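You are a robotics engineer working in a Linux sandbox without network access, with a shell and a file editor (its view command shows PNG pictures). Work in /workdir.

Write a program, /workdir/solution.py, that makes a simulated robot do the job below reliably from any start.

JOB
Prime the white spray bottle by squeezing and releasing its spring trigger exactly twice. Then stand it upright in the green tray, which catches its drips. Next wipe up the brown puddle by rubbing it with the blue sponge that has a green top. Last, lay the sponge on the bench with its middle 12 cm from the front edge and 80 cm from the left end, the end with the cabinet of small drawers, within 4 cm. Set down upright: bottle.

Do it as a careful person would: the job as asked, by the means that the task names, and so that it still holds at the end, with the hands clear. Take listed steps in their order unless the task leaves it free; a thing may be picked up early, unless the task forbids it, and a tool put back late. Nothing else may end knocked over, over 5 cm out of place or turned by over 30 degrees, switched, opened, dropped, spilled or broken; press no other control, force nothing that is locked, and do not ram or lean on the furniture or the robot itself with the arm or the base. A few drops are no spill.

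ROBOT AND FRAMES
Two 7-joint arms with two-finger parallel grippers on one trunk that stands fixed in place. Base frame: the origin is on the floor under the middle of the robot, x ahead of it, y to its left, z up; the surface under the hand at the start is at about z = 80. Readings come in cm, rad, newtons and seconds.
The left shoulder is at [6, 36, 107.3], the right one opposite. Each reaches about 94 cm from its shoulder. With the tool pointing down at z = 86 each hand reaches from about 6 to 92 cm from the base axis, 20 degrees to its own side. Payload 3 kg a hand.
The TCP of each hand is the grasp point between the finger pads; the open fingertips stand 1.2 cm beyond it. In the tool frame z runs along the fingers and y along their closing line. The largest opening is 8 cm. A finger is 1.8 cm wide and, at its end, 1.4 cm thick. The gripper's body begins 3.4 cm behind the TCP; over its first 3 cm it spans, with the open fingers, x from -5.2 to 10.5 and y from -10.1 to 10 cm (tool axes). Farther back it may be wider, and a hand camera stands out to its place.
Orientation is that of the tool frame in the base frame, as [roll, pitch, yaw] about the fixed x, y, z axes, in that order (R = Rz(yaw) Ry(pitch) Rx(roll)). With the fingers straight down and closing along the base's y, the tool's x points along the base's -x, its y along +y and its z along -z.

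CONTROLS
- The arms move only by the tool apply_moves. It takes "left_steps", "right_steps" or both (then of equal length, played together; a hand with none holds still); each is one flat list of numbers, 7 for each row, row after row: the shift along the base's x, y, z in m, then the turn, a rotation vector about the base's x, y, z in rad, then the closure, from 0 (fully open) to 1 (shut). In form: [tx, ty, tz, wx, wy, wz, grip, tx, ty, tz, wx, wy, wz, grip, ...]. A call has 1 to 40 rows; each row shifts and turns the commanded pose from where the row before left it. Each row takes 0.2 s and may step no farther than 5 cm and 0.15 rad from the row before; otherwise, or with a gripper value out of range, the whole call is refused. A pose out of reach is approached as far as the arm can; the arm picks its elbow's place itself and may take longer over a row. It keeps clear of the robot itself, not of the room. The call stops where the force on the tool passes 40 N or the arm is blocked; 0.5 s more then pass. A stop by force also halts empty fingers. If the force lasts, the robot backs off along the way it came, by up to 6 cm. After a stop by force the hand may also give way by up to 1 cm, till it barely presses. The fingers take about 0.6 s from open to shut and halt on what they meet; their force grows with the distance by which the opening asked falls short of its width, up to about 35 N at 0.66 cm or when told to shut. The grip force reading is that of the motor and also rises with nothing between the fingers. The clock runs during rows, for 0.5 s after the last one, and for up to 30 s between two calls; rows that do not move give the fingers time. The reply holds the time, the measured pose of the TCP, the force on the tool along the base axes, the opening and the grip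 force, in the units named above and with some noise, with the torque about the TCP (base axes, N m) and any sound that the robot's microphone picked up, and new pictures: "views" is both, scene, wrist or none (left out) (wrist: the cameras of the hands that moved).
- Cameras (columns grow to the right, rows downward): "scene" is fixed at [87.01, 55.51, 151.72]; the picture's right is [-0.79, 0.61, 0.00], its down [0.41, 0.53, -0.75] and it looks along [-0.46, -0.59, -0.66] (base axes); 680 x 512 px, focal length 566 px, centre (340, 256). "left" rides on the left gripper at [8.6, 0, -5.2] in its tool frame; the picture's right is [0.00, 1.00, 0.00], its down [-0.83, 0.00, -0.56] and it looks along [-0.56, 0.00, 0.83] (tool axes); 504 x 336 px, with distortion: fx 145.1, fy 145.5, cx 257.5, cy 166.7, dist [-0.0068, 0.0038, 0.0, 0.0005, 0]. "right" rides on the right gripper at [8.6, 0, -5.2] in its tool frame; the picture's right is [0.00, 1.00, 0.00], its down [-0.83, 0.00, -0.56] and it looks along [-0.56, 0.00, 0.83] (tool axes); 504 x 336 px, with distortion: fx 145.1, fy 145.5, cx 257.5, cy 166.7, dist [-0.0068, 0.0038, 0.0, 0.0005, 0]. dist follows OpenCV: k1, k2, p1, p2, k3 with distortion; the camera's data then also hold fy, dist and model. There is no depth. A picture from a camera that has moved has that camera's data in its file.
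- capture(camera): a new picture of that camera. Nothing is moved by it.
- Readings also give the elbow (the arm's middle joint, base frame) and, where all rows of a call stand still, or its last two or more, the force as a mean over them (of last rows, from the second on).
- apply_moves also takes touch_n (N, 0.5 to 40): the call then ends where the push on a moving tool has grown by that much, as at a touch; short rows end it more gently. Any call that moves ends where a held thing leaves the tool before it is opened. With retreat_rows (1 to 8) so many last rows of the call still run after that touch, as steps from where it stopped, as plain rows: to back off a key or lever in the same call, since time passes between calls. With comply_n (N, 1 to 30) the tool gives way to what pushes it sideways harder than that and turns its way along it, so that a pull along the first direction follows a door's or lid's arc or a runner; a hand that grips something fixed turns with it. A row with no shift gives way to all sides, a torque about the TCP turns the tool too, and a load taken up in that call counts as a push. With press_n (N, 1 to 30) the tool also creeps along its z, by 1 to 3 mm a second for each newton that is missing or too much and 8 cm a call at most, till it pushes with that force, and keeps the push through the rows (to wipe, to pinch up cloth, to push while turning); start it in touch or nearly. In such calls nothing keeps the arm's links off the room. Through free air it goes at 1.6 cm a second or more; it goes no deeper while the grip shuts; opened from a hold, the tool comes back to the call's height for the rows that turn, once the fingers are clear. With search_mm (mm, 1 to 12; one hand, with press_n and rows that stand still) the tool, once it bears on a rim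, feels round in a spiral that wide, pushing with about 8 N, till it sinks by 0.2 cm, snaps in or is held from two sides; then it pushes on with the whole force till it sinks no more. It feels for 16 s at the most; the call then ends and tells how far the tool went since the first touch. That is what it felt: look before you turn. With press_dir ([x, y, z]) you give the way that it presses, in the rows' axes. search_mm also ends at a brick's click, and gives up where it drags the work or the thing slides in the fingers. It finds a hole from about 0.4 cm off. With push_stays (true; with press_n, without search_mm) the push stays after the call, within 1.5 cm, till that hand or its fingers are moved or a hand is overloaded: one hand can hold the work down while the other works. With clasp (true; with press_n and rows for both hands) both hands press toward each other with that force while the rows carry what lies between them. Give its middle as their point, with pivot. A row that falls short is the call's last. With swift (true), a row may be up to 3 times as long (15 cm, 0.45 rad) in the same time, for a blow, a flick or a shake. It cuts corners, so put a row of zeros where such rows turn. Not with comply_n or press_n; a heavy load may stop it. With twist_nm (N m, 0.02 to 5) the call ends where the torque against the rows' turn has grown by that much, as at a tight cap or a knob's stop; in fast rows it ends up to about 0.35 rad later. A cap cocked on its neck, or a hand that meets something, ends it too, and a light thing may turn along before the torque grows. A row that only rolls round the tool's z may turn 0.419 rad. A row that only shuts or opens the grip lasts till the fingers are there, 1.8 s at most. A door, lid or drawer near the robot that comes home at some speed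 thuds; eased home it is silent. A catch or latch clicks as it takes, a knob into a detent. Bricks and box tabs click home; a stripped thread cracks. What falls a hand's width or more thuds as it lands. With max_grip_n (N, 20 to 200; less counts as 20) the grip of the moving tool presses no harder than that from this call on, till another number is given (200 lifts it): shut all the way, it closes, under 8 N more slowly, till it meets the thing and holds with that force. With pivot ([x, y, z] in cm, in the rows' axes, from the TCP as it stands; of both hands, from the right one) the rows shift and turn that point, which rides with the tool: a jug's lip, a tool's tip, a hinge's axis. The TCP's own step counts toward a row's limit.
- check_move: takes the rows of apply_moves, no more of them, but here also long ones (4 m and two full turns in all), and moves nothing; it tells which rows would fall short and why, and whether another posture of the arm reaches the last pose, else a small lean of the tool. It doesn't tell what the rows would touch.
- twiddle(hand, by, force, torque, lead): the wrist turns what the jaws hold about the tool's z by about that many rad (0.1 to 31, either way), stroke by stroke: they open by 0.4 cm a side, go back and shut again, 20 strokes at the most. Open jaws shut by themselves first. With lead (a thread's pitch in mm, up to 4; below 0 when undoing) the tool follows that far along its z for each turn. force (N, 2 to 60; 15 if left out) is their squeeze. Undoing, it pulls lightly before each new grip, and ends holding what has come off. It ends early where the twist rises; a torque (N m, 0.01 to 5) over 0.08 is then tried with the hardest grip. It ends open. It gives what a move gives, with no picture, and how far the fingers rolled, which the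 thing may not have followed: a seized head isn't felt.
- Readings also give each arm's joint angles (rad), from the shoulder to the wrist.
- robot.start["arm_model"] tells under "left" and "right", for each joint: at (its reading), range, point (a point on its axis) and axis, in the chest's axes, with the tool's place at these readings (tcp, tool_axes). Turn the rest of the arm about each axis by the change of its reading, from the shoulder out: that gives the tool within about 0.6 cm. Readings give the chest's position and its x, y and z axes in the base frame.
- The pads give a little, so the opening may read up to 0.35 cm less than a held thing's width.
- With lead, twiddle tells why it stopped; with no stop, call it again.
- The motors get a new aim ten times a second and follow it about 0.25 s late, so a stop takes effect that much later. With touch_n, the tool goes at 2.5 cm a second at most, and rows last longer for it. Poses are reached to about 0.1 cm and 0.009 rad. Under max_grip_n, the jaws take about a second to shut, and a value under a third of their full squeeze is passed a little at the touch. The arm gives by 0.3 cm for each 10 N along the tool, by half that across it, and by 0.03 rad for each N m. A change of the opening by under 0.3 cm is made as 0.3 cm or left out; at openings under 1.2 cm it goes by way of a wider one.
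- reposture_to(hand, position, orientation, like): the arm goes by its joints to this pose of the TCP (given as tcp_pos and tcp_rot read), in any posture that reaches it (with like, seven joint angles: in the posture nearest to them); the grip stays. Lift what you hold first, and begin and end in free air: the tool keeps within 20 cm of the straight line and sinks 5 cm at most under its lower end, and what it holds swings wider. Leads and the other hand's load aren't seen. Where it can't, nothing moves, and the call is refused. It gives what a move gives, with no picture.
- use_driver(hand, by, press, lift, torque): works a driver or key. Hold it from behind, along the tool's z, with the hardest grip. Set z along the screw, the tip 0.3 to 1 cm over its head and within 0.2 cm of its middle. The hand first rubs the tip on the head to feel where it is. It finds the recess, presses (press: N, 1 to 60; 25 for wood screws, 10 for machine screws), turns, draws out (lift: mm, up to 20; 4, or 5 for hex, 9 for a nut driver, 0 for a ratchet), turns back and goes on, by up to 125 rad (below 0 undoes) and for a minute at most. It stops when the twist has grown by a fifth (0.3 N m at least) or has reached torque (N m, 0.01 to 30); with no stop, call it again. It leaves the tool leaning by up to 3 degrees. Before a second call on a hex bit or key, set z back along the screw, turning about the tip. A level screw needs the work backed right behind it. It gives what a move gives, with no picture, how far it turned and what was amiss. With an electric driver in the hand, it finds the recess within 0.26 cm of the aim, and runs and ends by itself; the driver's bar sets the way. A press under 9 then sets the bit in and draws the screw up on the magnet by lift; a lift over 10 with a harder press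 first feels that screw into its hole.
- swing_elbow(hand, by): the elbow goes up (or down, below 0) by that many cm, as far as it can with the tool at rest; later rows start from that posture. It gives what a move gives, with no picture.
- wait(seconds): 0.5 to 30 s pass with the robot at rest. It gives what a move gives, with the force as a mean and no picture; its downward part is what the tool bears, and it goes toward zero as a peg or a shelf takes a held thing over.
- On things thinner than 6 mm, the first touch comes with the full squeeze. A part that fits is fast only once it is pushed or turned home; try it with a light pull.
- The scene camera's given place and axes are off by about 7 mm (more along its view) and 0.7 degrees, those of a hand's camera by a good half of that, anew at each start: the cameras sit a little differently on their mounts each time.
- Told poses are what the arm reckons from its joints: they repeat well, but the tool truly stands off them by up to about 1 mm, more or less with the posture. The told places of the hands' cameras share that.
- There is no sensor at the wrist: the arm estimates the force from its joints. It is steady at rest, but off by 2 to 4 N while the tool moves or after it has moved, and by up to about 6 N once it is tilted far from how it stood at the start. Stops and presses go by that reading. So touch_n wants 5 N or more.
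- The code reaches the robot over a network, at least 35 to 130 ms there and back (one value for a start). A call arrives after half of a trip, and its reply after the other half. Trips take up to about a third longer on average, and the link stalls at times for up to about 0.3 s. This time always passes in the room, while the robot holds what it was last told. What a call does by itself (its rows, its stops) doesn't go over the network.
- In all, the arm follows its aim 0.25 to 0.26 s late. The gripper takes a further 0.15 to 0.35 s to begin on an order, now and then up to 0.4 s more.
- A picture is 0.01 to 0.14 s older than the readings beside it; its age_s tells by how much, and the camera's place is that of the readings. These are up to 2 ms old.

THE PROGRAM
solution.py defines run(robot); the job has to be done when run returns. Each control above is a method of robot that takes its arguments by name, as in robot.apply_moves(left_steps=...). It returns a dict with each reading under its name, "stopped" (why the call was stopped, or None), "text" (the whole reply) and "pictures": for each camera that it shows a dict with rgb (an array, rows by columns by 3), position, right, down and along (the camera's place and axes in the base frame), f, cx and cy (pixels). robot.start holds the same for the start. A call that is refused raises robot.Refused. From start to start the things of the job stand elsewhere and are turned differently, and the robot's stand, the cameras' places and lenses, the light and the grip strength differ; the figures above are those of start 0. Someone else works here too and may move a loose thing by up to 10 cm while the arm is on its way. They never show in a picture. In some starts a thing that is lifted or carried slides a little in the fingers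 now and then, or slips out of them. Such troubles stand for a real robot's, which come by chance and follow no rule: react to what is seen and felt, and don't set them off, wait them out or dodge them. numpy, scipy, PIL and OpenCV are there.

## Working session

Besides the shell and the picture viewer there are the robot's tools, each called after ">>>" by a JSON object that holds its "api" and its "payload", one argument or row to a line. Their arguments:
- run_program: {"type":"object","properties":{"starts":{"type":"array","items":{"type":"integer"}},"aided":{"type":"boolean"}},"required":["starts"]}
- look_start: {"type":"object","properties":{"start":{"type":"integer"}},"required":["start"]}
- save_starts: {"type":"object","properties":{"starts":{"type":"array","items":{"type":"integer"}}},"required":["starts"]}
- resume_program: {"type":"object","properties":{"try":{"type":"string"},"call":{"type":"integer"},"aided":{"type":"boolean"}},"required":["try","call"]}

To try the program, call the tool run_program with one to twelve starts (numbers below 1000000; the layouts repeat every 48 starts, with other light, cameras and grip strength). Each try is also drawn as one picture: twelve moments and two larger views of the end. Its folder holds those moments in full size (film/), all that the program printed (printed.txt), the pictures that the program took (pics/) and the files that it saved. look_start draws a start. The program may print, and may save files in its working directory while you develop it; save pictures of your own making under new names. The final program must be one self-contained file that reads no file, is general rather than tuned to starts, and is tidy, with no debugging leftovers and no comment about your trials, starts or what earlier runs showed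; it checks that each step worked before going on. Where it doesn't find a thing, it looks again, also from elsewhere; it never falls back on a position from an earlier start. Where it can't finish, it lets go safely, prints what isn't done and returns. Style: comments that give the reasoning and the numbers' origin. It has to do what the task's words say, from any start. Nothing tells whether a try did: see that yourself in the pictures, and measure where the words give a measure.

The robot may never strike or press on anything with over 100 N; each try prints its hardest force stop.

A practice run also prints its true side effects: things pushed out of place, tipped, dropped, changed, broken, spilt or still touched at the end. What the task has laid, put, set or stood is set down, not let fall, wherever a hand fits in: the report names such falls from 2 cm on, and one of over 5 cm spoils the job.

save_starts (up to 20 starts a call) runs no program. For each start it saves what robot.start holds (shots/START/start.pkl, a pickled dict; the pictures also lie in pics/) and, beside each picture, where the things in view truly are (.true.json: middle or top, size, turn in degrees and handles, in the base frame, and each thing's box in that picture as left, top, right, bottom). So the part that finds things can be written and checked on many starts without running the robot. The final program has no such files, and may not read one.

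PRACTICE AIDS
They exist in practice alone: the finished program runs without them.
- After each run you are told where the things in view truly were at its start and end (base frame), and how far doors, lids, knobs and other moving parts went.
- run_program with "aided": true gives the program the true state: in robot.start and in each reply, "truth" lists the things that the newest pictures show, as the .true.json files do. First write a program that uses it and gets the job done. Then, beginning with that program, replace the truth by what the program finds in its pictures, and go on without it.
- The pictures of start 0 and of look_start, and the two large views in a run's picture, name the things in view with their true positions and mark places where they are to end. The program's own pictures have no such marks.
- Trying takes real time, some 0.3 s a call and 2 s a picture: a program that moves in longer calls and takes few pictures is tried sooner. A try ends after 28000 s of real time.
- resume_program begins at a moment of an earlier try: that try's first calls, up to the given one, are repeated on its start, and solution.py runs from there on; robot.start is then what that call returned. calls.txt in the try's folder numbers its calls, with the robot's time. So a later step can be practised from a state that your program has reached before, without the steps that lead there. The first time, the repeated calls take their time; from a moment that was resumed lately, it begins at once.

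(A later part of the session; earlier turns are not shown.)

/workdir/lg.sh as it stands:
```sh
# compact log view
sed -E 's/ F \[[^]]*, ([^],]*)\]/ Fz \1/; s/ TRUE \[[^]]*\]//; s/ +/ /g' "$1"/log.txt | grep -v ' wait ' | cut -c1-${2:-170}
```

>>> {"api": "run_program", "payload": {
  "starts": [17,18,19,20,22,23,24,25,27,28,29,30],
  "aided": true
}}

```text
start 17: the program ran to its end; ended at 186 s after 122 calls; force stops 0; side effects: none; picture: runs/016_start17/film.png
truly, at the start (base frame, cm): bench cleaner bottle trigger middle [74.6, 1.4, 98.0], turned to -0.0 degrees (shut 0.0, open 20.0); bench cleaner bottle middle [77.3, -0.2, 91.2], turned -31.0 degrees; passed parts tray top [64.6, -27.0, 80.3], turned 67.0 degrees; sponge middle [70.6, 19.8, 81.6]; workbench front strip top [67.5, 20.0, 80.0], turned -90.0 degrees; passed parts tray middle [64.6, -27.0, 81.1], turned 67.0 degrees; power bank middle [86.1, 23.7, 80.7], turned -85.0 degrees
truly, at the end (base frame, cm): bench cleaner bottle trigger middle [63.1, -30.5, 98.4], turned to -0.0 degrees (shut 0.0, open 20.0); bench cleaner bottle middle [64.3, -27.7, 91.6], turned 67.0 degrees; passed parts tray top [64.6, -27.0, 80.3], turned 67.0 degrees; sponge middle [66.9, 30.1, 81.6]; workbench front strip top [67.5, 20.0, 80.0], turned -90.0 degrees
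truly, parts that move: bench cleaner bottle trigger turns from 0 (shut) to 20 (open) degrees: -0 at the start, -0 to 20 on the way, -0 at the end
Done.

start 18: the program ran to its end; ended at 216 s after 144 calls; force stops 0; side effects: none; picture: runs/016_start18/film.png
truly, at the start (base frame, cm): bench cleaner bottle trigger middle [65.1, -1.5, 98.0], turned to -0.0 degrees (shut 0.0, open 20.0); bench cleaner bottle middle [67.9, -2.8, 91.2], turned -24.0 degrees; passed parts tray top [72.6, -42.0, 80.3], turned -162.0 degrees; sponge middle [77.0, 20.0, 81.6]; workbench front strip top [72.5, 20.0, 80.0], turned -90.0 degrees; passed parts tray middle [72.6, -42.0, 81.1], turned -162.0 degrees; splitter board middle [91.5, -2.5, 80.4], turned -102.0 degrees; soldering iron middle [102.3, -33.0, 84.0], turned -90.0 degrees; splitter board middle [99.0, -10.0, 80.4], turned -82.0 degrees
truly, at the end (base frame, cm): bench cleaner bottle trigger middle [69.5, -43.0, 98.4], turned to -0.0 degrees (shut 0.0, open 20.0); bench cleaner bottle middle [72.4, -42.0, 91.6], turned 18.0 degrees; passed parts tray top [72.6, -42.0, 80.3], turned -162.0 degrees; sponge middle [72.3, 30.2, 81.6]; workbench front strip top [72.5, 20.0, 80.0], turned -90.0 degrees
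truly, parts that move: bench cleaner bottle trigger turns from 0 (shut) to 20 (open) degrees: -0 at the start, -0 to 20 on the way, -0 at the end; number two servo shaft turns from -90 (shut) to 90 (open) degrees: 20 at the start, 20 to 20 on the way, 20 at the end
stand_in_tray: the bottle has slid in the fingers and needs a new grip
Done.

start 19: the program ran to its end; ended at 180 s after 124 calls; force stops 0; side effects: none; picture: runs/016_start19/film.png
truly, at the start (base frame, cm): bench cleaner bottle trigger middle [58.7, -16.2, 98.0], turned to -0.0 degrees (shut 0.0, open 20.0); bench cleaner bottle middle [61.8, -16.7, 91.2], turned -9.0 degrees; passed parts tray top [64.7, -32.6, 80.3], turned 110.0 degrees; sponge middle [71.5, 19.2, 81.6]; workbench front strip top [67.5, 20.0, 80.0], turned -90.0 degrees; passed parts tray middle [64.7, -32.6, 81.1], turned 110.0 degrees; power bank middle [86.1, 23.7, 80.7], turned -84.0 degrees
truly, at the end (base frame, cm): bench cleaner bottle trigger middle [63.4, -29.2, 98.4], turned to -0.0 degrees (shut 0.0, open 20.0); bench cleaner bottle middle [64.5, -32.1, 91.6], turned -70.0 degrees; passed parts tray top [64.7, -32.6, 80.3], turned 110.0 degrees; sponge middle [67.0, 29.6, 81.6]; workbench front strip top [67.5, 20.0, 80.0], turned -90.0 degrees
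truly, parts that move: bench cleaner bottle trigger turns from 0 (shut) to 20 (open) degrees: -0 at the start, -0 to 20 on the way, -0 at the end; number two servo shaft turns from -90 (shut) to 90 (open) degrees: 20 at the start, 20 to 20 on the way, 20 at the end
Done.

start 20: the program ran to its end; ended at 189 s after 127 calls; force stops 0; side effects: none; picture: runs/016_start20/film.png
truly, at the start (base frame, cm): bench cleaner bottle trigger middle [75.9, -21.6, 98.0], turned to -0.0 degrees (shut 0.0, open 20.0); bench cleaner bottle middle [75.9, -18.6, 91.2], turned 90.0 degrees; passed parts tray top [67.4, -49.1, 80.3], turned 107.0 degrees; sponge middle [73.1, 21.4, 81.6]; workbench front strip top [67.5, 20.0, 80.0], turned -90.0 degrees; cable tie middle [86.6, 11.5, 80.2], turned 91.0 degrees; power bank middle [86.1, 23.7, 80.7], turned -85.0 degrees; servo lead middle [91.7, 13.7, 80.3]; splitter board middle [86.5, -2.5, 80.4], turned -102.0 degrees; number two micro servo middle [93.5, 19.8, 80.6], turned -39.0 degrees; big speed controller middle [93.5, 27.9, 80.5], turned -63.0 degrees
truly, at the end (base frame, cm): bench cleaner bottle trigger middle [68.4, -52.4, 98.4], turned to -0.0 degrees (shut 0.0, open 20.0); bench cleaner bottle middle [67.5, -49.5, 91.6], turned 107.0 degrees; passed parts tray top [67.4, -49.1, 80.3], turned 107.0 degrees; sponge middle [67.5, 29.6, 81.6]; workbench front strip top [67.5, 20.0, 80.0], turned -90.0 degrees
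truly, parts that move: bench cleaner bottle trigger turns from 0 (shut) to 20 (open) degrees: -0 at the start, -0 to 20 on the way, -0 at the end
Done.

start 22: the program ran to its end; ended at 188 s after 122 calls; force stops 0; side effects: none; picture: runs/016_start22/film.png
truly, at the start (base frame, cm): bench cleaner bottle trigger middle [80.1, -23.3, 98.0], turned to -0.0 degrees (shut 0.0, open 20.0); bench cleaner bottle middle [77.6, -21.6, 91.2], turned 145.0 degrees; passed parts tray top [72.0, -39.8, 80.3], turned -38.0 degrees; sponge middle [72.0, 20.0, 81.6]; workbench front strip top [67.5, 20.0, 80.0], turned -90.0 degrees; passed parts tray middle [72.0, -39.8, 81.1], turned -38.0 degrees; wire offcut middle [85.0, -21.1, 80.1], turned -80.0 degrees; wire offcut middle [88.5, -23.1, 80.1], turned -30.0 degrees; power bank middle [86.1, 23.7, 80.7], turned -84.0 degrees
truly, at the end (base frame, cm): bench cleaner bottle trigger middle [75.0, -41.7, 98.4], turned to -0.0 degrees (shut 0.0, open 20.0); bench cleaner bottle middle [72.5, -39.9, 91.6], turned 142.0 degrees; passed parts tray top [72.0, -39.8, 80.3], turned -38.0 degrees; sponge middle [67.0, 30.4, 81.6]; workbench front strip top [67.5, 20.0, 80.0], turned -90.0 degrees
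truly, parts that move: bench cleaner bottle trigger turns from 0 (shut) to 20 (open) degrees: -0 at the start, -0 to 20 on the way, -0 at the end; number two servo shaft turns from -90 (shut) to 90 (open) degrees: 20 at the start, 20 to 20 on the way, 20 at the end
Done.

start 23: the program ran to its end; ended at 184 s after 122 calls; force stops 0; side effects: none; picture: runs/016_start23/film.png
truly, at the start (base frame, cm): bench cleaner bottle trigger middle [72.0, -18.1, 98.0], turned to -0.0 degrees (shut 0.0, open 20.0); bench cleaner bottle middle [70.0, -15.9, 91.2], turned 131.0 degrees; passed parts tray top [67.8, -38.7, 80.3], turned 13.0 degrees; sponge middle [72.0, 15.0, 81.6]; workbench front strip top [67.5, 15.0, 80.0], turned -90.0 degrees; power bank middle [86.1, 18.7, 80.7], turned -85.0 degrees; cable tie middle [86.6, 6.5, 80.2], turned 91.0 degrees; servo lead middle [91.7, 8.7, 80.3]; number two micro servo middle [93.5, 14.8, 80.6], turned -39.0 degrees; big speed controller middle [93.5, 22.9, 80.5], turned -63.0 degrees; small nylon gear middle [88.0, 37.0, 80.4], turned -90.0 degrees; passed parts tray middle [67.8, -38.7, 81.1], turned 13.0 degrees; signal lead middle [97.7, 21.7, 80.3]; splitter board middle [86.5, -7.5, 80.4], turned -102.0 degrees; number one micro servo middle [98.7, 14.9, 80.6], turned -40.0 degrees; servo lead middle [98.4, 10.8, 80.4]
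truly, at the end (base frame, cm): bench cleaner bottle trigger middle [64.6, -39.5, 98.4], turned to -0.0 degrees (shut 0.0, open 20.0); bench cleaner bottle middle [67.5, -38.8, 91.6], turned 13.0 degrees; passed parts tray top [67.8, -38.7, 80.3], turned 13.0 degrees; sponge middle [67.1, 25.4, 81.6]; workbench front strip top [67.5, 15.0, 80.0], turned -90.0 degrees
truly, parts that move: bench cleaner bottle trigger turns from 0 (shut) to 20 (open) degrees: -0 at the start, -0 to 20 on the way, -0 at the end; number two servo shaft turns from -90 (shut) to 90 (open) degrees: 20 at the start, 20 to 20 on the way, 20 at the end
Done.

start 24: the program ran to its end; ended at 183 s after 123 calls; force stops 0; side effects: none; picture: runs/016_start24/film.png
truly, at the start (base frame, cm): bench cleaner bottle trigger middle [65.1, -4.5, 98.0], turned to -0.0 degrees (shut 0.0, open 20.0); bench cleaner bottle middle [68.1, -5.2, 91.2], turned -13.0 degrees; passed parts tray top [71.0, -28.6, 80.3], turned -99.0 degrees; sponge middle [70.2, 14.7, 81.6]; workbench front strip top [67.5, 15.0, 80.0], turned -90.0 degrees; passed parts tray middle [71.0, -28.6, 81.1], turned -99.0 degrees; small nylon gear middle [88.0, 37.0, 80.4], turned -90.0 degrees; power bank middle [86.1, 18.7, 80.7], turned -85.0 degrees; servo holder middle [88.5, 51.0, 80.8], turned -90.0 degrees; big speed controller middle [93.5, 22.9, 80.5], turned -63.0 degrees; motor wire middle [92.1, 18.9, 80.3]; motor wire middle [92.8, 19.1, 80.4]; cable tie middle [86.6, 6.5, 80.2], turned 91.0 degrees; number two micro servo middle [93.5, 14.8, 80.6], turned -39.0 degrees
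truly, at the end (base frame, cm): bench cleaner bottle trigger middle [70.7, -32.0, 98.4], turned to -0.0 degrees (shut 0.0, open 20.0); bench cleaner bottle middle [71.2, -28.9, 91.6], turned 81.0 degrees; passed parts tray top [71.0, -28.6, 80.3], turned -99.0 degrees; sponge middle [67.1, 25.5, 81.6]; workbench front strip top [67.5, 15.0, 80.0], turned -90.0 degrees
truly, parts that move: bench cleaner bottle trigger turns from 0 (shut) to 20 (open) degrees: -0 at the start, -0 to 20 on the way, -0 at the end
Done.

start 25: the program ran to its end; ended at 188 s after 119 calls; force stops 0; side effects: none; picture: runs/016_start25/film.png
truly, at the start (base frame, cm): bench cleaner bottle trigger middle [73.2, -8.1, 98.0], turned to -0.0 degrees (shut 0.0, open 20.0); bench cleaner bottle middle [70.2, -8.7, 91.2], turned -167.0 degrees; passed parts tray top [70.3, -32.6, 80.3], turned 142.0 degrees; sponge middle [77.9, 16.1, 81.6]; workbench front strip top [72.5, 15.0, 80.0], turned -90.0 degrees; passed parts tray middle [70.3, -32.6, 81.1], turned 142.0 degrees
truly, at the end (base frame, cm): bench cleaner bottle trigger middle [72.9, -34.7, 98.4], turned to -0.0 degrees (shut 0.0, open 20.0); bench cleaner bottle middle [70.5, -32.8, 91.6], turned 142.0 degrees; passed parts tray top [70.3, -32.6, 80.3], turned 142.0 degrees; sponge middle [72.3, 25.2, 81.6]; workbench front strip top [72.5, 15.0, 80.0], turned -90.0 degrees
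truly, parts that move: bench cleaner bottle trigger turns from 0 (shut) to 20 (open) degrees: -0 at the start, -0 to 20 on the way, -0 at the end
Done.

start 27: the program ran to its end; ended at 188 s after 131 calls; force stops 0; side effects: none; picture: runs/016_start27/film.png
truly, at the start (base frame, cm): bench cleaner bottle trigger middle [66.7, -10.3, 98.0], turned to -0.0 degrees (shut 0.0, open 20.0); bench cleaner bottle middle [68.4, -7.7, 91.2], turned 57.0 degrees; passed parts tray top [54.2, -38.6, 80.3], turned -87.0 degrees; sponge middle [68.9, 20.2, 81.6]; workbench front strip top [62.5, 20.0, 80.0], turned -90.0 degrees; power bank middle [81.1, 23.7, 80.7], turned -85.0 degrees; cable tie middle [81.6, 11.5, 80.2], turned 91.0 degrees; passed parts tray middle [54.2, -38.6, 81.1], turned -87.0 degrees; motor wire middle [87.1, 23.9, 80.3]; motor wire middle [87.8, 24.1, 80.4]; servo lead middle [86.7, 13.7, 80.3]; number two micro servo middle [88.5, 19.8, 80.6], turned -39.0 degrees; big speed controller middle [88.5, 27.9, 80.5], turned -63.0 degrees; small nylon gear middle [83.0, 42.0, 80.4], turned -90.0 degrees; signal lead middle [92.7, 26.7, 80.3]; splitter board middle [81.5, -2.5, 80.4], turned -102.0 degrees
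truly, at the end (base frame, cm): bench cleaner bottle trigger middle [54.4, -42.0, 98.4], turned to -0.0 degrees (shut 0.0, open 20.0); bench cleaner bottle middle [54.2, -38.9, 91.6], turned 93.0 degrees; passed parts tray top [54.2, -38.6, 80.3], turned -87.0 degrees; sponge middle [62.4, 29.7, 81.6]; workbench front strip top [62.5, 20.0, 80.0], turned -90.0 degrees; power bank middle [81.1, 23.7, 80.7], turned -85.0 degrees
truly, parts that move: bench cleaner bottle trigger turns from 0 (shut) to 20 (open) degrees: -0 at the start, -0 to 20 on the way, -0 at the end
Done.

start 28: the program ran to its end; ended at 197 s after 127 calls; force stops 0; side effects: none; picture: runs/016_start28/film.png
truly, at the start (base frame, cm): bench cleaner bottle trigger middle [85.3, -24.3, 98.0], turned to -0.0 degrees (shut 0.0, open 20.0); bench cleaner bottle middle [84.2, -27.1, 91.2], turned -111.0 degrees; passed parts tray top [69.0, -30.4, 80.3], turned -164.0 degrees; sponge middle [78.3, 14.1, 81.6]; workbench front strip top [72.5, 15.0, 80.0], turned -90.0 degrees; passed parts tray middle [69.0, -30.4, 81.1], turned -164.0 degrees; wire offcut middle [93.5, -28.1, 80.1], turned -30.0 degrees; soldering iron middle [102.3, -38.0, 84.0], turned -90.0 degrees
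truly, at the end (base frame, cm): bench cleaner bottle trigger middle [71.7, -29.7, 98.4], turned to -0.0 degrees (shut 0.0, open 20.0); bench cleaner bottle middle [68.7, -30.5, 91.6], turned -164.0 degrees; passed parts tray top [69.0, -30.4, 80.3], turned -164.0 degrees; sponge middle [72.0, 24.9, 81.6]; workbench front strip top [72.5, 15.0, 80.0], turned -90.0 degrees
truly, parts that move: bench cleaner bottle trigger turns from 0 (shut) to 20 (open) degrees: -0 at the start, -0 to 20 on the way, -0 at the end
Done.

start 29: the program ran to its end; ended at 193 s after 124 calls; force stops 0; side effects: none; picture: runs/016_start29/film.png
truly, at the start (base frame, cm): bench cleaner bottle trigger middle [63.3, -10.0, 98.0], turned to -0.0 degrees (shut 0.0, open 20.0); bench cleaner bottle middle [65.2, -7.6, 91.2], turned 53.0 degrees; passed parts tray top [70.2, -38.8, 80.3], turned 123.0 degrees; sponge middle [72.0, 25.0, 81.6]; workbench front strip top [67.5, 25.0, 80.0], turned -90.0 degrees; passed parts tray middle [70.2, -38.8, 81.1], turned 123.0 degrees; soldering iron middle [97.3, -28.0, 84.0], turned -90.0 degrees; splitter board middle [86.5, 2.5, 80.4], turned -102.0 degrees; splitter board middle [94.0, -5.0, 80.4], turned -82.0 degrees
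truly, at the end (base frame, cm): bench cleaner bottle trigger middle [72.3, -41.7, 98.4], turned to -0.0 degrees (shut 0.0, open 20.0); bench cleaner bottle middle [70.6, -39.2, 91.6], turned 123.0 degrees; passed parts tray top [70.2, -38.8, 80.3], turned 123.0 degrees; sponge middle [67.1, 34.7, 81.6]; workbench front strip top [67.5, 25.0, 80.0], turned -90.0 degrees
truly, parts that move: bench cleaner bottle trigger turns from 0 (shut) to 20 (open) degrees: -0 at the start, -0 to 20 on the way, -0 at the end; number two servo shaft turns from -90 (shut) to 90 (open) degrees: 20 at the start, 20 to 20 on the way, 20 at the end
Done.

start 30: the program ran to its end; ended at 203 s after 125 calls; force stops 0; side effects: none; picture: runs/016_start30/film.png
truly, at the start (base frame, cm): bench cleaner bottle trigger middle [73.2, 6.1, 98.0], turned to -0.0 degrees (shut 0.0, open 20.0); bench cleaner bottle middle [70.1, 5.7, 91.2], turned -172.0 degrees; passed parts tray top [64.4, -44.8, 80.3], turned 157.0 degrees; sponge middle [67.0, 25.0, 81.6]; workbench front strip top [62.5, 25.0, 80.0], turned -90.0 degrees; passed parts tray middle [64.4, -44.8, 81.1], turned 157.0 degrees; soldering iron middle [92.3, -28.0, 84.0], turned -90.0 degrees; iron cord middle [89.1, -38.2, 80.8]; iron stand middle [93.0, -28.0, 82.5], turned -90.0 degrees; splitter board middle [81.5, 2.5, 80.4], turned -102.0 degrees; splitter board middle [89.0, -5.0, 80.4], turned -82.0 degrees; power bank middle [81.1, 28.7, 80.7], turned -85.0 degrees
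truly, at the end (base frame, cm): bench cleaner bottle trigger middle [67.5, -45.9, 98.4], turned to -0.0 degrees (shut 0.0, open 20.0); bench cleaner bottle middle [64.7, -44.6, 91.6], turned 156.0 degrees; passed parts tray top [64.4, -44.8, 80.3], turned 157.0 degrees; sponge middle [62.1, 35.0, 81.6]; workbench front strip top [62.5, 25.0, 80.0], turned -90.0 degrees; cable tie middle [81.6, 16.5, 80.2], turned 91.0 degrees
truly, parts that move: bench cleaner bottle trigger turns from 0 (shut) to 20 (open) degrees: -0 at the start, -0 to 20 on the way, -0 at the end; number two servo shaft turns from -90 (shut) to 90 (open) degrees: 20 at the start, 20 to 20 on the way, 20 at the end
Done.
```

>>> {"api": "run_program", "payload": {
  "starts": [31,32,33,34,35,36,37,38,39,40,41,44],
  "aided": true
}}

```text
start 31: the program ran to its end; ended at 337 s after 239 calls; force stops 0; side effects: none; picture: runs/017_start31/film.png
truly, at the start (base frame, cm): bench cleaner bottle trigger middle [63.5, -24.7, 98.0], turned to -0.0 degrees (shut 0.0, open 20.0); bench cleaner bottle middle [62.1, -27.4, 91.2], turned -117.0 degrees; passed parts tray top [59.8, -52.2, 80.3], turned 174.0 degrees; sponge middle [67.0, 15.0, 81.6]; workbench front strip top [62.5, 15.0, 80.0], turned -90.0 degrees; passed parts tray middle [59.8, -52.2, 81.1], turned 174.0 degrees; soldering iron middle [92.3, -38.0, 84.0], turned -90.0 degrees; power bank middle [81.1, 18.7, 80.7], turned -84.0 degrees; cable tie middle [81.6, 6.5, 80.2], turned 91.0 degrees; iron cord middle [89.1, -48.2, 80.8]
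truly, at the end (base frame, cm): bench cleaner bottle trigger middle [63.1, -52.4, 98.4], turned to -0.0 degrees (shut 0.0, open 20.0); bench cleaner bottle middle [60.1, -52.1, 91.6], turned 174.0 degrees; passed parts tray top [59.8, -52.2, 80.3], turned 174.0 degrees; sponge middle [62.3, 24.6, 81.6]; workbench front strip top [62.5, 15.0, 80.0], turned -90.0 degrees; passed parts tray middle [59.8, -52.2, 81.1], turned 174.0 degrees; power bank middle [81.1, 18.7, 80.7], turned -84.0 degrees
truly, parts that move: bench cleaner bottle trigger turns from 0 (shut) to 20 (open) degrees: -0 at the start, -0 to 20 on the way, -0 at the end; number two servo shaft turns from -90 (shut) to 90 (open) degrees: 20 at the start, 20 to 20 on the way, 20 at the end
stand_in_tray: the bottle has slid in the fingers and needs a new grip
stand_in_tray: the bottle has slid in the fingers and needs a new grip
stand_in_tray: the bottle has slid in the fingers and needs a new grip
stand_in_tray: the bottle has slid in the fingers and needs a new grip
stand_in_tray: the bottle has slid in the fingers and needs a new grip
stand_in_tray: the bottle has slid in the fingers and needs a new grip
Done.

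start 32: the program ran to its end; ended at 198 s after 129 calls; force stops 0; side effects: none; picture: runs/017_start32/film.png
truly, at the start (base frame, cm): bench cleaner bottle trigger middle [86.8, 2.3, 98.0], turned to -0.0 degrees (shut 0.0, open 20.0); bench cleaner bottle middle [83.8, 1.4, 91.2], turned -164.0 degrees; passed parts tray top [72.8, -56.0, 80.3], turned 69.0 degrees; sponge middle [77.0, 15.0, 81.6]; workbench front strip top [72.5, 15.0, 80.0], turned -90.0 degrees
truly, at the end (base frame, cm): bench cleaner bottle trigger middle [71.7, -59.2, 98.4], turned to -0.0 degrees (shut 0.0, open 20.0); bench cleaner bottle middle [72.7, -56.3, 91.6], turned 69.0 degrees; passed parts tray top [72.8, -56.0, 80.3], turned 69.0 degrees; sponge middle [71.8, 25.4, 81.6]; workbench front strip top [72.5, 15.0, 80.0], turned -90.0 degrees
truly, parts that move: bench cleaner bottle trigger turns from 0 (shut) to 20 (open) degrees: -0 at the start, -0 to 20 on the way, -0 at the end; number two servo shaft turns from -90 (shut) to 90 (open) degrees: 20 at the start, 20 to 20 on the way, 20 at the end
Done.

start 33: the program ran to its end; ended at 187 s after 127 calls; force stops 0; side effects: none; picture: runs/017_start33/film.png
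truly, at the start (base frame, cm): bench cleaner bottle trigger middle [54.0, 0.7, 98.0], turned to -0.0 degrees (shut 0.0, open 20.0); bench cleaner bottle middle [56.7, -0.7, 91.2], turned -27.0 degrees; passed parts tray top [56.8, -23.9, 80.3], turned 6.0 degrees; sponge middle [65.9, 24.4, 81.6]; workbench front strip top [62.5, 25.0, 80.0], turned -90.0 degrees; passed parts tray middle [56.8, -23.9, 81.1], turned 6.0 degrees; power bank middle [81.1, 28.7, 80.7], turned -85.0 degrees; wire offcut middle [80.0, -16.1, 80.1], turned -80.0 degrees; cable tie middle [81.6, 16.5, 80.2], turned 91.0 degrees; wire offcut middle [83.5, -18.1, 80.1], turned -30.0 degrees
truly, at the end (base frame, cm): bench cleaner bottle trigger middle [53.4, -24.1, 98.4], turned to -0.0 degrees (shut 0.0, open 20.0); bench cleaner bottle middle [56.4, -23.8, 91.6], turned 7.0 degrees; passed parts tray top [56.8, -23.9, 80.3], turned 6.0 degrees; sponge middle [62.3, 34.5, 81.6]; workbench front strip top [62.5, 25.0, 80.0], turned -90.0 degrees
truly, parts that move: bench cleaner bottle trigger turns from 0 (shut) to 20 (open) degrees: -0 at the start, -0 to 20 on the way, -0 at the end
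Done.

start 34: the program ran to its end; ended at 188 s after 126 calls; force stops 0; side effects: none; picture: runs/017_start34/film.png
truly, at the start (base frame, cm): bench cleaner bottle trigger middle [57.6, 4.4, 98.0], turned to -0.0 degrees (shut 0.0, open 20.0); bench cleaner bottle middle [58.9, 1.7, 91.2], turned -64.0 degrees; passed parts tray top [71.6, -18.7, 80.3], turned 81.0 degrees; sponge middle [67.0, 25.0, 81.6]; workbench front strip top [62.5, 25.0, 80.0], turned -90.0 degrees; passed parts tray middle [71.6, -18.7, 81.1], turned 81.0 degrees; power bank middle [81.1, 28.7, 80.7], turned -85.0 degrees; cable tie middle [81.6, 16.5, 80.2], turned 91.0 degrees; soldering iron middle [92.3, -28.0, 84.0], turned -90.0 degrees; small nylon gear middle [83.0, 47.0, 80.4], turned -90.0 degrees; big speed controller middle [88.5, 32.9, 80.5], turned -63.0 degrees; number two micro servo middle [88.5, 24.8, 80.6], turned -39.0 degrees; brass standoff middle [79.7, 53.3, 80.2], turned -50.0 degrees; servo lead middle [86.7, 18.7, 80.3]
truly, at the end (base frame, cm): bench cleaner bottle trigger middle [71.8, -15.4, 98.4], turned to -0.0 degrees (shut 0.0, open 20.0); bench cleaner bottle middle [71.4, -18.4, 91.6], turned -99.0 degrees; passed parts tray top [71.6, -18.7, 80.3], turned 81.0 degrees; sponge middle [62.3, 34.4, 81.6]; workbench front strip top [62.5, 25.0, 80.0], turned -90.0 degrees
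truly, parts that move: bench cleaner bottle trigger turns from 0 (shut) to 20 (open) degrees: -0 at the start, -0 to 20 on the way, -0 at the end; number two servo shaft turns from -90 (shut) to 90 (open) degrees: 20 at the start, 20 to 20 on the way, 20 at the end
Done.

start 35: the program ran to its end; ended at 195 s after 121 calls; force stops 0; side effects: none; picture: runs/017_start35/film.png
truly, at the start (base frame, cm): bench cleaner bottle trigger middle [62.9, -8.2, 98.0], turned to -0.0 degrees (shut 0.0, open 20.0); bench cleaner bottle middle [59.9, -7.5, 91.2], turned 167.0 degrees; passed parts tray top [73.8, -40.3, 80.3], turned -176.0 degrees; sponge middle [72.0, 20.0, 81.6]; workbench front strip top [67.5, 20.0, 80.0], turned -90.0 degrees; passed parts tray middle [73.8, -40.3, 81.1], turned -176.0 degrees; wire offcut middle [88.5, -23.1, 80.1], turned -30.0 degrees; soldering iron middle [97.3, -33.0, 84.0], turned -90.0 degrees; power bank middle [86.1, 23.7, 80.7], turned -84.0 degrees; cable tie middle [86.6, 11.5, 80.2], turned 91.0 degrees; splitter board middle [86.5, -2.5, 80.4], turned -102.0 degrees
truly, at the end (base frame, cm): bench cleaner bottle trigger middle [77.3, -39.8, 98.4], turned to -0.0 degrees (shut 0.0, open 20.0); bench cleaner bottle middle [74.2, -40.0, 91.6], turned -175.0 degrees; passed parts tray top [73.8, -40.3, 80.3], turned -176.0 degrees; sponge middle [67.1, 29.7, 81.6]; workbench front strip top [67.5, 20.0, 80.0], turned -90.0 degrees
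truly, parts that move: bench cleaner bottle trigger turns from 0 (shut) to 20 (open) degrees: -0 at the start, -0 to 20 on the way, -0 at the end; number two servo shaft turns from -90 (shut) to 90 (open) degrees: 20 at the start, 20 to 20 on the way, 20 at the end
Done.

start 36: the program ran to its end; ended at 206 s after 131 calls; force stops 0; side effects: none; picture: runs/017_start36/film.png
truly, at the start (base frame, cm): bench cleaner bottle trigger middle [76.5, -4.0, 98.0], turned to -0.0 degrees (shut 0.0, open 20.0); bench cleaner bottle middle [74.5, -6.3, 91.2], turned -132.0 degrees; passed parts tray top [76.3, -22.9, 80.3], turned -129.0 degrees; sponge middle [75.9, 19.2, 81.6]; workbench front strip top [72.5, 20.0, 80.0], turned -90.0 degrees; passed parts tray middle [76.3, -22.9, 81.1], turned -129.0 degrees; wire offcut middle [93.5, -23.1, 80.1], turned -30.0 degrees; soldering iron middle [102.3, -33.0, 84.0], turned -90.0 degrees; power bank middle [91.1, 23.7, 80.7], turned -85.0 degrees; splitter board middle [91.5, -2.5, 80.4], turned -102.0 degrees
truly, at the end (base frame, cm): bench cleaner bottle trigger middle [74.2, -25.7, 98.4], turned to -0.0 degrees (shut 0.0, open 20.0); bench cleaner bottle middle [76.1, -23.3, 91.6], turned 51.0 degrees; passed parts tray top [76.3, -22.9, 80.3], turned -129.0 degrees; sponge middle [72.0, 29.1, 81.6]; workbench front strip top [72.5, 20.0, 80.0], turned -90.0 degrees
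truly, parts that move: bench cleaner bottle trigger turns from 0 (shut) to 20 (open) degrees: -0 at the start, -0 to 20 on the way, -0 at the end
Done.

start 37: the program ran to its end; ended at 189 s after 129 calls; force stops 0; side effects: none; picture: runs/017_start37/film.png
truly, at the start (base frame, cm): bench cleaner bottle trigger middle [80.9, -0.1, 98.0], turned to -0.0 degrees (shut 0.0, open 20.0); bench cleaner bottle middle [78.1, 1.1, 91.2], turned 158.0 degrees; passed parts tray top [71.2, -32.5, 80.3], turned 51.0 degrees; sponge middle [73.6, 16.0, 81.6]; workbench front strip top [67.5, 15.0, 80.0], turned -90.0 degrees; power bank middle [86.1, 18.7, 80.7], turned -84.0 degrees; passed parts tray middle [71.2, -32.5, 81.1], turned 51.0 degrees
truly, at the end (base frame, cm): bench cleaner bottle trigger middle [69.1, -35.2, 98.4], turned to -0.0 degrees (shut 0.0, open 20.0); bench cleaner bottle middle [71.1, -32.8, 91.6], turned 51.0 degrees; passed parts tray top [71.2, -32.5, 80.3], turned 51.0 degrees; sponge middle [67.1, 25.2, 81.6]; workbench front strip top [67.5, 15.0, 80.0], turned -90.0 degrees
truly, parts that move: bench cleaner bottle trigger turns from 0 (shut) to 20 (open) degrees: -0 at the start, -0 to 20 on the way, -0 at the end
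Done.

start 38: the program ran to its end; ended at 187 s after 127 calls; force stops 0; side effects: none; picture: runs/017_start38/film.png
truly, at the start (base frame, cm): bench cleaner bottle trigger middle [70.6, -23.7, 98.0], turned to -0.0 degrees (shut 0.0, open 20.0); bench cleaner bottle middle [73.3, -25.0, 91.2], turned -26.0 degrees; passed parts tray top [69.2, -46.3, 80.3], turned 50.0 degrees; sponge middle [77.0, 20.0, 81.6]; workbench front strip top [72.5, 20.0, 80.0], turned -90.0 degrees; power bank middle [91.1, 23.7, 80.7], turned -85.0 degrees; cable tie middle [91.6, 11.5, 80.2], turned 91.0 degrees; passed parts tray middle [69.2, -46.3, 81.1], turned 50.0 degrees
truly, at the end (base frame, cm): bench cleaner bottle trigger middle [67.1, -49.0, 98.4], turned to -0.0 degrees (shut 0.0, open 20.0); bench cleaner bottle middle [69.1, -46.7, 91.6], turned 50.0 degrees; passed parts tray top [69.2, -46.3, 80.3], turned 50.0 degrees; sponge middle [72.3, 29.6, 81.6]; workbench front strip top [72.5, 20.0, 80.0], turned -90.0 degrees
truly, parts that move: bench cleaner bottle trigger turns from 0 (shut) to 20 (open) degrees: -0 at the start, -0 to 20 on the way, -0 at the end; number two servo shaft turns from -90 (shut) to 90 (open) degrees: 20 at the start, 20 to 20 on the way, 20 at the end
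Done.

start 39: the program ran to its end; ended at 244 s after 159 calls; force stops 0; side effects: none; picture: runs/017_start39/film.png
truly, at the start (base frame, cm): bench cleaner bottle trigger middle [59.1, -3.2, 98.0], turned to -0.0 degrees (shut 0.0, open 20.0); bench cleaner bottle middle [60.9, -5.7, 91.2], turned -54.0 degrees; passed parts tray top [64.4, -50.1, 80.3], turned 103.0 degrees; sponge middle [72.7, 18.4, 81.6]; workbench front strip top [67.5, 20.0, 80.0], turned -90.0 degrees; passed parts tray middle [64.4, -50.1, 81.1], turned 103.0 degrees; power bank middle [86.1, 23.7, 80.7], turned -84.0 degrees; soldering iron middle [97.3, -33.0, 84.0], turned -90.0 degrees; cable tie middle [86.6, 11.5, 80.2], turned 91.0 degrees
truly, at the end (base frame, cm): bench cleaner bottle trigger middle [63.6, -46.7, 98.4], turned to -0.0 degrees (shut 0.0, open 20.0); bench cleaner bottle middle [64.3, -49.6, 91.6], turned -77.0 degrees; passed parts tray top [64.4, -50.1, 80.3], turned 103.0 degrees; sponge middle [67.0, 29.8, 81.6]; workbench front strip top [67.5, 20.0, 80.0], turned -90.0 degrees
truly, parts that move: bench cleaner bottle trigger turns from 0 (shut) to 20 (open) degrees: -0 at the start, -0 to 20 on the way, -0 at the end
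Done.

start 40: the program ran to its end; ended at 340 s after 215 calls; force stops 0; side effects: tray good tipped; tray good was pushed out of place; sponge was laid on the spill, not wiped over it; picture: runs/017_start40/film.png
truly, at the start (base frame, cm): bench cleaner bottle trigger middle [54.8, -13.8, 98.0], turned to -0.0 degrees (shut 0.0, open 20.0); bench cleaner bottle middle [53.9, -10.9, 91.2], turned 108.0 degrees; passed parts tray top [56.1, -42.8, 80.3], turned -123.0 degrees; sponge middle [67.0, 20.0, 81.6]; workbench front strip top [62.5, 20.0, 80.0], turned -90.0 degrees; passed parts tray middle [56.1, -42.8, 81.1], turned -123.0 degrees; power bank middle [81.1, 23.7, 80.7], turned -85.0 degrees; small nylon gear middle [83.0, 42.0, 80.4], turned -90.0 degrees; soldering iron middle [92.3, -33.0, 84.0], turned -90.0 degrees; brass standoff middle [79.7, 48.3, 80.2], turned -50.0 degrees; cable tie middle [81.6, 11.5, 80.2], turned 91.0 degrees; big speed controller middle [88.5, 27.9, 80.5], turned -63.0 degrees; number two micro servo middle [88.5, 19.8, 80.6], turned -39.0 degrees
truly, at the end (base frame, cm): bench cleaner bottle trigger middle [57.2, -29.1, 98.0], turned to -0.0 degrees (shut 0.0, open 20.0); bench cleaner bottle middle [57.9, -26.1, 91.2], turned 77.0 degrees; passed parts tray top [56.2, -78.0, 1.9], turned 66.0 degrees; sponge middle [67.0, 20.0, 81.6]; workbench front strip top [62.5, 20.0, 80.0], turned -90.0 degrees
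truly, parts that move: bench cleaner bottle trigger turns from 0 (shut) to 20 (open) degrees: -0 at the start, -0 to 20 on the way, -0 at the end
stand_in_tray: the tray is not where it was
stand_in_tray: the tray is not to be seen
stand_in_tray: the tray is not to be seen
stand_in_tray: the tray is not to be seen
stand_in_tray: the tray is not to be seen
stand_in_tray: the tray is not to be seen
stand_in_tray: the tray is not to be seen
stand_in_tray: the tray is not to be seen
Not done: stand_in_tray, wipe, lay_sponge

start 41: the program ran to its end; ended at 210 s after 128 calls; force stops 0; side effects: none; picture: runs/017_start41/film.png
truly, at the start (base frame, cm): bench cleaner bottle trigger middle [77.4, 0.5, 98.0], turned to -0.0 degrees (shut 0.0, open 20.0); bench cleaner bottle middle [74.7, -1.0, 91.2], turned -151.0 degrees; passed parts tray top [72.4, -33.3, 80.3], turned -66.0 degrees; sponge middle [72.0, 20.0, 81.6]; workbench front strip top [67.5, 20.0, 80.0], turned -90.0 degrees; passed parts tray middle [72.4, -33.3, 81.1], turned -66.0 degrees; power bank middle [86.1, 23.7, 80.7], turned -85.0 degrees
truly, at the end (base frame, cm): bench cleaner bottle trigger middle [74.2, -36.2, 98.4], turned to -0.0 degrees (shut 0.0, open 20.0); bench cleaner bottle middle [72.9, -33.4, 91.6], turned 114.0 degrees; passed parts tray top [72.4, -33.3, 80.3], turned -66.0 degrees; sponge middle [67.1, 29.4, 81.6]; workbench front strip top [67.5, 20.0, 80.0], turned -90.0 degrees
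truly, parts that move: bench cleaner bottle trigger turns from 0 (shut) to 20 (open) degrees: -0 at the start, -0 to 20 on the way, -0 at the end; soldering station switch turns from 0 (shut) to 24 (open) degrees: -0 at the start, -0 to -0 on the way, -0 at the end; number two servo shaft turns from -90 (shut) to 90 (open) degrees: 20 at the start, 20 to 20 on the way, 20 at the end
Done.

start 44: the program ran to its end; ended at 273 s after 198 calls; force stops 0; side effects: sponge was laid on the spill, not wiped over it; picture: runs/017_start44/film.png
truly, at the start (base frame, cm): bench cleaner bottle trigger middle [84.8, -2.4, 98.0], turned to -0.0 degrees (shut 0.0, open 20.0); bench cleaner bottle middle [84.1, -5.4, 91.2], turned -103.0 degrees; passed parts tray top [69.3, -27.5, 80.3], turned 36.0 degrees; sponge middle [77.5, 23.2, 81.6]; workbench front strip top [72.5, 25.0, 80.0], turned -90.0 degrees; passed parts tray middle [69.3, -27.5, 81.1], turned 36.0 degrees
truly, at the end (base frame, cm): bench cleaner bottle trigger middle [81.8, -9.4, 98.0], turned to -0.0 degrees (shut 0.0, open 20.0); bench cleaner bottle middle [79.9, -11.9, 91.2], turned -127.0 degrees; passed parts tray top [69.3, -27.5, 80.3], turned 36.0 degrees; sponge middle [77.5, 23.2, 81.6]; workbench front strip top [72.5, 25.0, 80.0], turned -90.0 degrees; passed parts tray middle [69.3, -27.5, 81.1], turned 36.0 degrees
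truly, parts that move: bench cleaner bottle trigger turns from 0 (shut) to 20 (open) degrees: -0 at the start, -0 to 20 on the way, -0 at the end
stand_in_tray: the bottle has slid in the fingers and needs a new grip
stand_in_tray: the bottle has slid in the fingers and needs a new grip
stand_in_tray: the bottle has slid in the fingers and needs a new grip
stand_in_tray: the bottle has slid in the fingers and needs a new grip
stand_in_tray: the bottle has slid in the fingers and needs a new grip
stand_in_tray: the bottle has slid in the fingers and needs a new grip
stand_in_tray: the bottle has slid in the fingers and needs a new grip
stand_in_tray: the bottle has slid in the fingers and needs a new grip
Not done: stand_in_tray, wipe, lay_sponge
```

```bash
cd /workdir; sh lg.sh runs/017_start40 200 | sed -n 1,135p | grep -v 'reposture\|check ' | tail -n 85
```

```text
58 88.7 pump/stroke/grip apply l [59.51, -5.44, 95.87] Fz -1.4 w 4.87 g 25.6 click 
60 92.2 pump/stroke/grip apply l [59.53, -5.48, 95.89] Fz -0.3 w 8.01 g 0.1 
62 94.6 stroke/centre_on_trigger/move apply l [59.82, -6.1, 95.97] Fz -1.8 w 8.01 g 0.1 
 refine 63 bottle [59.66 -4.93 80. ] yaw -73 tilt 0 m 0.74 0 ERR [0.11 0.16 0.05] 0
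64 95.9 stroke/centre_on_trigger/move apply l [59.77, -6.43, 95.99] Fz -1.3 w 8.01 g 0.0 
 refine 65 bottle [59.65 -4.94 80. ] yaw -73 tilt 0 m 0.76 0 ERR [0.09 0.15 0.05] 0
66 98.2 pump/leave_trigger/move apply l [56.95, -7.39, 96.34] Fz -1.4 w 8.01 g 0.1 
 refine 67 bottle [59.67 -4.95 80. ] yaw -71 tilt 0 m 0.83 0 ERR [0.12 0.14 0.05] 2
68 100.5 pump/leave_trigger/move apply l [44.65, -11.11, 98.16] Fz -2.2 w 8.01 g 0.1 
69 102.2 take_turn/travel/rise apply l [44.64, -11.06, 109.7] Fz -1.9 w 8.01 g 0.2 
70 104.0 travel/rise/move apply l [44.6, -11.14, 119.98] Fz -0.3 w 8.01 g 0.1 
71 106.9 find/take_turn/travel repos l [42.01, 58.04, 120.03] Fz 0.2 w 8.01 g 0.1 
72 109.5 stand_in_tray/find/travel repos r [65.03, -22.11, 119.99] Fz -0.7 w 7.98 g 0.0 
 search 73 tray [ 55.96 -42.74 80. ] yaw 57 tilt 0 m 0.98 None ERR [-0.14 0.06 0. ] 0
74 113.7 stand_in_tray/enter/travel repos r [49.23, -8.59, 119.93] Fz -1.7 w 7.98 g 0.1 
76 116.2 stand_in_tray/approach_bottle/move apply r [49.25, -8.36, 110.32] Fz -1.3 w 7.98 g 0.0 
 track 77 bottle [59.56 -5.03 80. ] yaw -71 tilt 0 m 0.72 0 ERR [0.01 0.06 0.05] 2
78 117.9 stand_in_tray/approach_bottle/move apply r [52.0, -7.64, 105.7] Fz -1.6 w 7.98 g 0.1 
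 track 79 bottle [59.47 -4.98 80. ] yaw -70 tilt 0 m 0.73 0 ERR [-0.08 0.1 0.05] 3
80 119.8 stand_in_tray/move_bottle/move apply r [59.53, -5.01, 105.61] Fz -2.6 w 7.98 g 0.2 
81 123.1 stand_in_tray/move_bottle/feel apply r [59.43, -4.94, 100.26] Fz 0.9 w 7.98 g 0.1 
82 125.1 stand_in_tray/move_bottle/grip apply r [59.43, -4.93, 100.25] Fz 0.6 w 2.42 g 27.6 
 slide 84 0.0 true off [ 0.01 -0.16 -0.1 ] tilt 0 yaw 0
85 127.7 move_bottle/carry_bottle/move apply r [59.37, -4.97, 101.4] Fz -7.9 w 2.42 g 27.5 
86 130.5 move_bottle/carry_bottle/move apply r [58.47, -16.72, 101.5] Fz 1.3 w 2.38 g 28.1 
 slide 87 0.0 true off [-0.14 1.73 -1.25] tilt 1 yaw -0
88 133.4 move_bottle/carry_bottle/move apply r [57.57, -27.42, 101.51] Fz 2.2 w 2.42 g 27.6 
 slide 89 0.0 true off [ 0.26 1.68 -1.26] tilt 2 yaw 0
90 134.8 move_bottle/carry_bottle/move apply r [57.63, -27.29, 103.03] Fz -8.2 w 2.42 g 27.8 
91 136.8 move_bottle/carry_bottle/move apply r [57.07, -33.16, 103.37] Fz -6.5 w 2.38 g 27.8 
 slide 92 0.0 true off [ 0.64 1.61 -1.22] tilt 2 yaw -0
 track 92 tray [ 55.95 -43.66 80. ] yaw 58 tilt 0 m 0.99 None ERR [ 0.05 -0.06 0. ] -1
93 138.9 move_bottle/carry_bottle/move apply r [56.59, -39.11, 103.26] Fz -7.0 w 2.38 g 27.7 
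 slide 94 0.0 true off [ 0.75 1.64 -1.31] tilt 1 yaw -0
 track 94 tray [ 55.01 -48.78 80. ] yaw 65 tilt 0 m 0.99 None ERR [ 0.01 -0.08 0. ] -0
95 141.0 move_bottle/carry_bottle/move apply r [55.89, -44.55, 103.29] Fz -6.6 w 2.38 g 27.8 
 slide 96 0.0 true off [ 0.74 1.59 -1.24] tilt 2 yaw 0
 track 96 tray [ 54.09 -53.99 80. ] yaw 67 tilt 0 m 0.99 None ERR [-0.01 -0.09 0. ] -0
97 143.1 move_bottle/carry_bottle/move apply r [54.83, -50.39, 103.3] Fz -7.8 w 2.38 g 27.8 
 slide 98 0.0 true off [ 0.71 1.69 -1.25] tilt 1 yaw 0
 track 98 tray [ 53.06 -59.83 80. ] yaw 69 tilt 0 m 0.99 None ERR [-0.04 -0.13 0. ] -0
99 145.4 move_bottle/carry_bottle/move apply r [53.89, -56.27, 103.3] Fz -7.5 w 2.38 g 27.8 
 slide 100 0.0 true off [ 0.58 1.63 -1.25] tilt 2 yaw 0
 track 100 tray [ 52.08 -65.6 80. ] yaw 70 tilt 0 m 0.99 None ERR [-0.02 -0.2 0. ] 0
101 147.6 move_bottle/carry_bottle/move apply r [52.8, -62.03, 103.28] Fz -6.3 w 2.38 g 28.2 
 slide 102 0.0 true off [ 0.62 1.7 -1.23] tilt 2 yaw 0
 track 102 tray [ 51.24 -71.48 80. ] yaw 75 tilt 0 m 0.99 None ERR [-0.06 -0.18 0. ] 0
103 150.1 move_bottle/carry_bottle/move apply r [51.9, -67.84, 103.33] Fz -7.3 w 2.38 g 28.1 thud 
 slide 104 0.0 true off [ 0.47 1.73 -1.28] tilt 2 yaw -0
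 track 104 tray None None
105 151.4 move_bottle/take_back/move apply r [51.99, -67.85, 104.03] Fz -7.4 w 2.38 g 28.0 
106 153.2 move_bottle/take_back/move apply r [52.65, -62.0, 103.96] Fz -7.1 w 2.38 g 27.6 
107 155.1 move_bottle/take_back/move apply r [53.87, -56.21, 104.03] Fz -7.5 w 2.38 g 28.3 
108 156.9 move_bottle/take_back/move apply r [54.86, -50.4, 103.95] Fz -5.8 w 2.38 g 27.7 
109 158.8 move_bottle/take_back/move apply r [55.93, -44.54, 104.02] Fz -7.4 w 2.38 g 27.7 
110 160.7 move_bottle/take_back/move apply r [56.66, -39.21, 104.0] Fz -7.3 w 2.38 g 27.9 
111 162.5 move_bottle/take_back/move apply r [56.93, -33.14, 104.0] Fz -6.9 w 2.38 g 27.8 
112 164.4 move_bottle/take_back/move apply r [57.63, -27.27, 103.96] Fz -7.2 w 2.38 g 28.3 
113 166.7 take_back/lower_bottle/feel apply r [57.68, -27.23, 101.5] Fz -5.7 w 2.38 g 28.3 stopped in row 7 (right hand): the force on the tool changed by as much as was asked; the 
114 167.9 take_back/lower_bottle/feel apply r [57.67, -27.25, 101.5] Fz -5.6 w 2.38 g 27.8 stopped in row 3 (right hand): the force on the tool changed by as much as was asked; the 
115 169.7 move_bottle/let_go/grip apply r [57.63, -27.18, 101.55] Fz -1.9 w 8.01 g 0.0 
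117 172.5 move_bottle/let_go/move apply r [57.64, -27.22, 106.53] Fz -2.5 w 8.01 g 0.1 
PRINT stand_in_tray: the tray is not where it was
118 174.6 _run_code/rise/move apply r [57.6, -27.21, 119.96] Fz -2.5 w 8.01 g 0.0 
119 177.4 stand_in_tray/find/travel repos r [64.95, -21.99, 119.99] Fz -0.8 w 8.01 g 0.0 
 search 120 tray None 
121 180.2 stand_in_tray/find/travel repos r [55.98, -42.04, 119.98] Fz -1.6 w 8.01 g 0.0 
 search 122 tray None 
123 184.1 stand_in_tray/find/travel repos r [56.06, -0.01, 119.97] Fz -1.1 w 8.01 g 0.0 
 search 124 tray None 
125 187.5 find/take_turn/travel repos r [41.97, -57.98, 120.0] Fz -1.0 w 8.01 g 0.0 
126 189.6 stand_in_tray/find/travel repos l [60.01, 19.9, 120.02] Fz -0.5 w 8.01 g 0.0 
 search 127 tray None 
128 192.0 stand_in_tray/find/travel repos l [55.98, 0.04, 120.02] Fz -0.2 w 8.01 g 0.1 
 search 129 tray None 
130 195.9 stand_in_tray/find/travel repos l [55.98, 42.04, 119.99] Fz 0.2 w 8.01 g 0.1 
 search 131 tray None 
PRINT stand_in_tray: the tray is not to be seen
132 198.4 find/take_turn/travel repos l [42.09, 57.92, 120.0] Fz 0.3 w 8.01 g 0.1 
133 200.5 stand_in_tray/find/travel repos r [64.99, -21.9, 120.0] Fz -2.8 w 8.01 g 0.0 
 search 134 tray None 
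135 203.1 stand_in_tray/find/travel repos r [55.99, -41.98, 120.02] Fz -1.1 w 8.01 g 0.1 
 search 136 tray None 
137 207.0 stand_in_tray/find/travel repos r [55.99, 0.01, 120.0] Fz -0.2 w 8.01 g 0.0 
 search 138 tray None 
```

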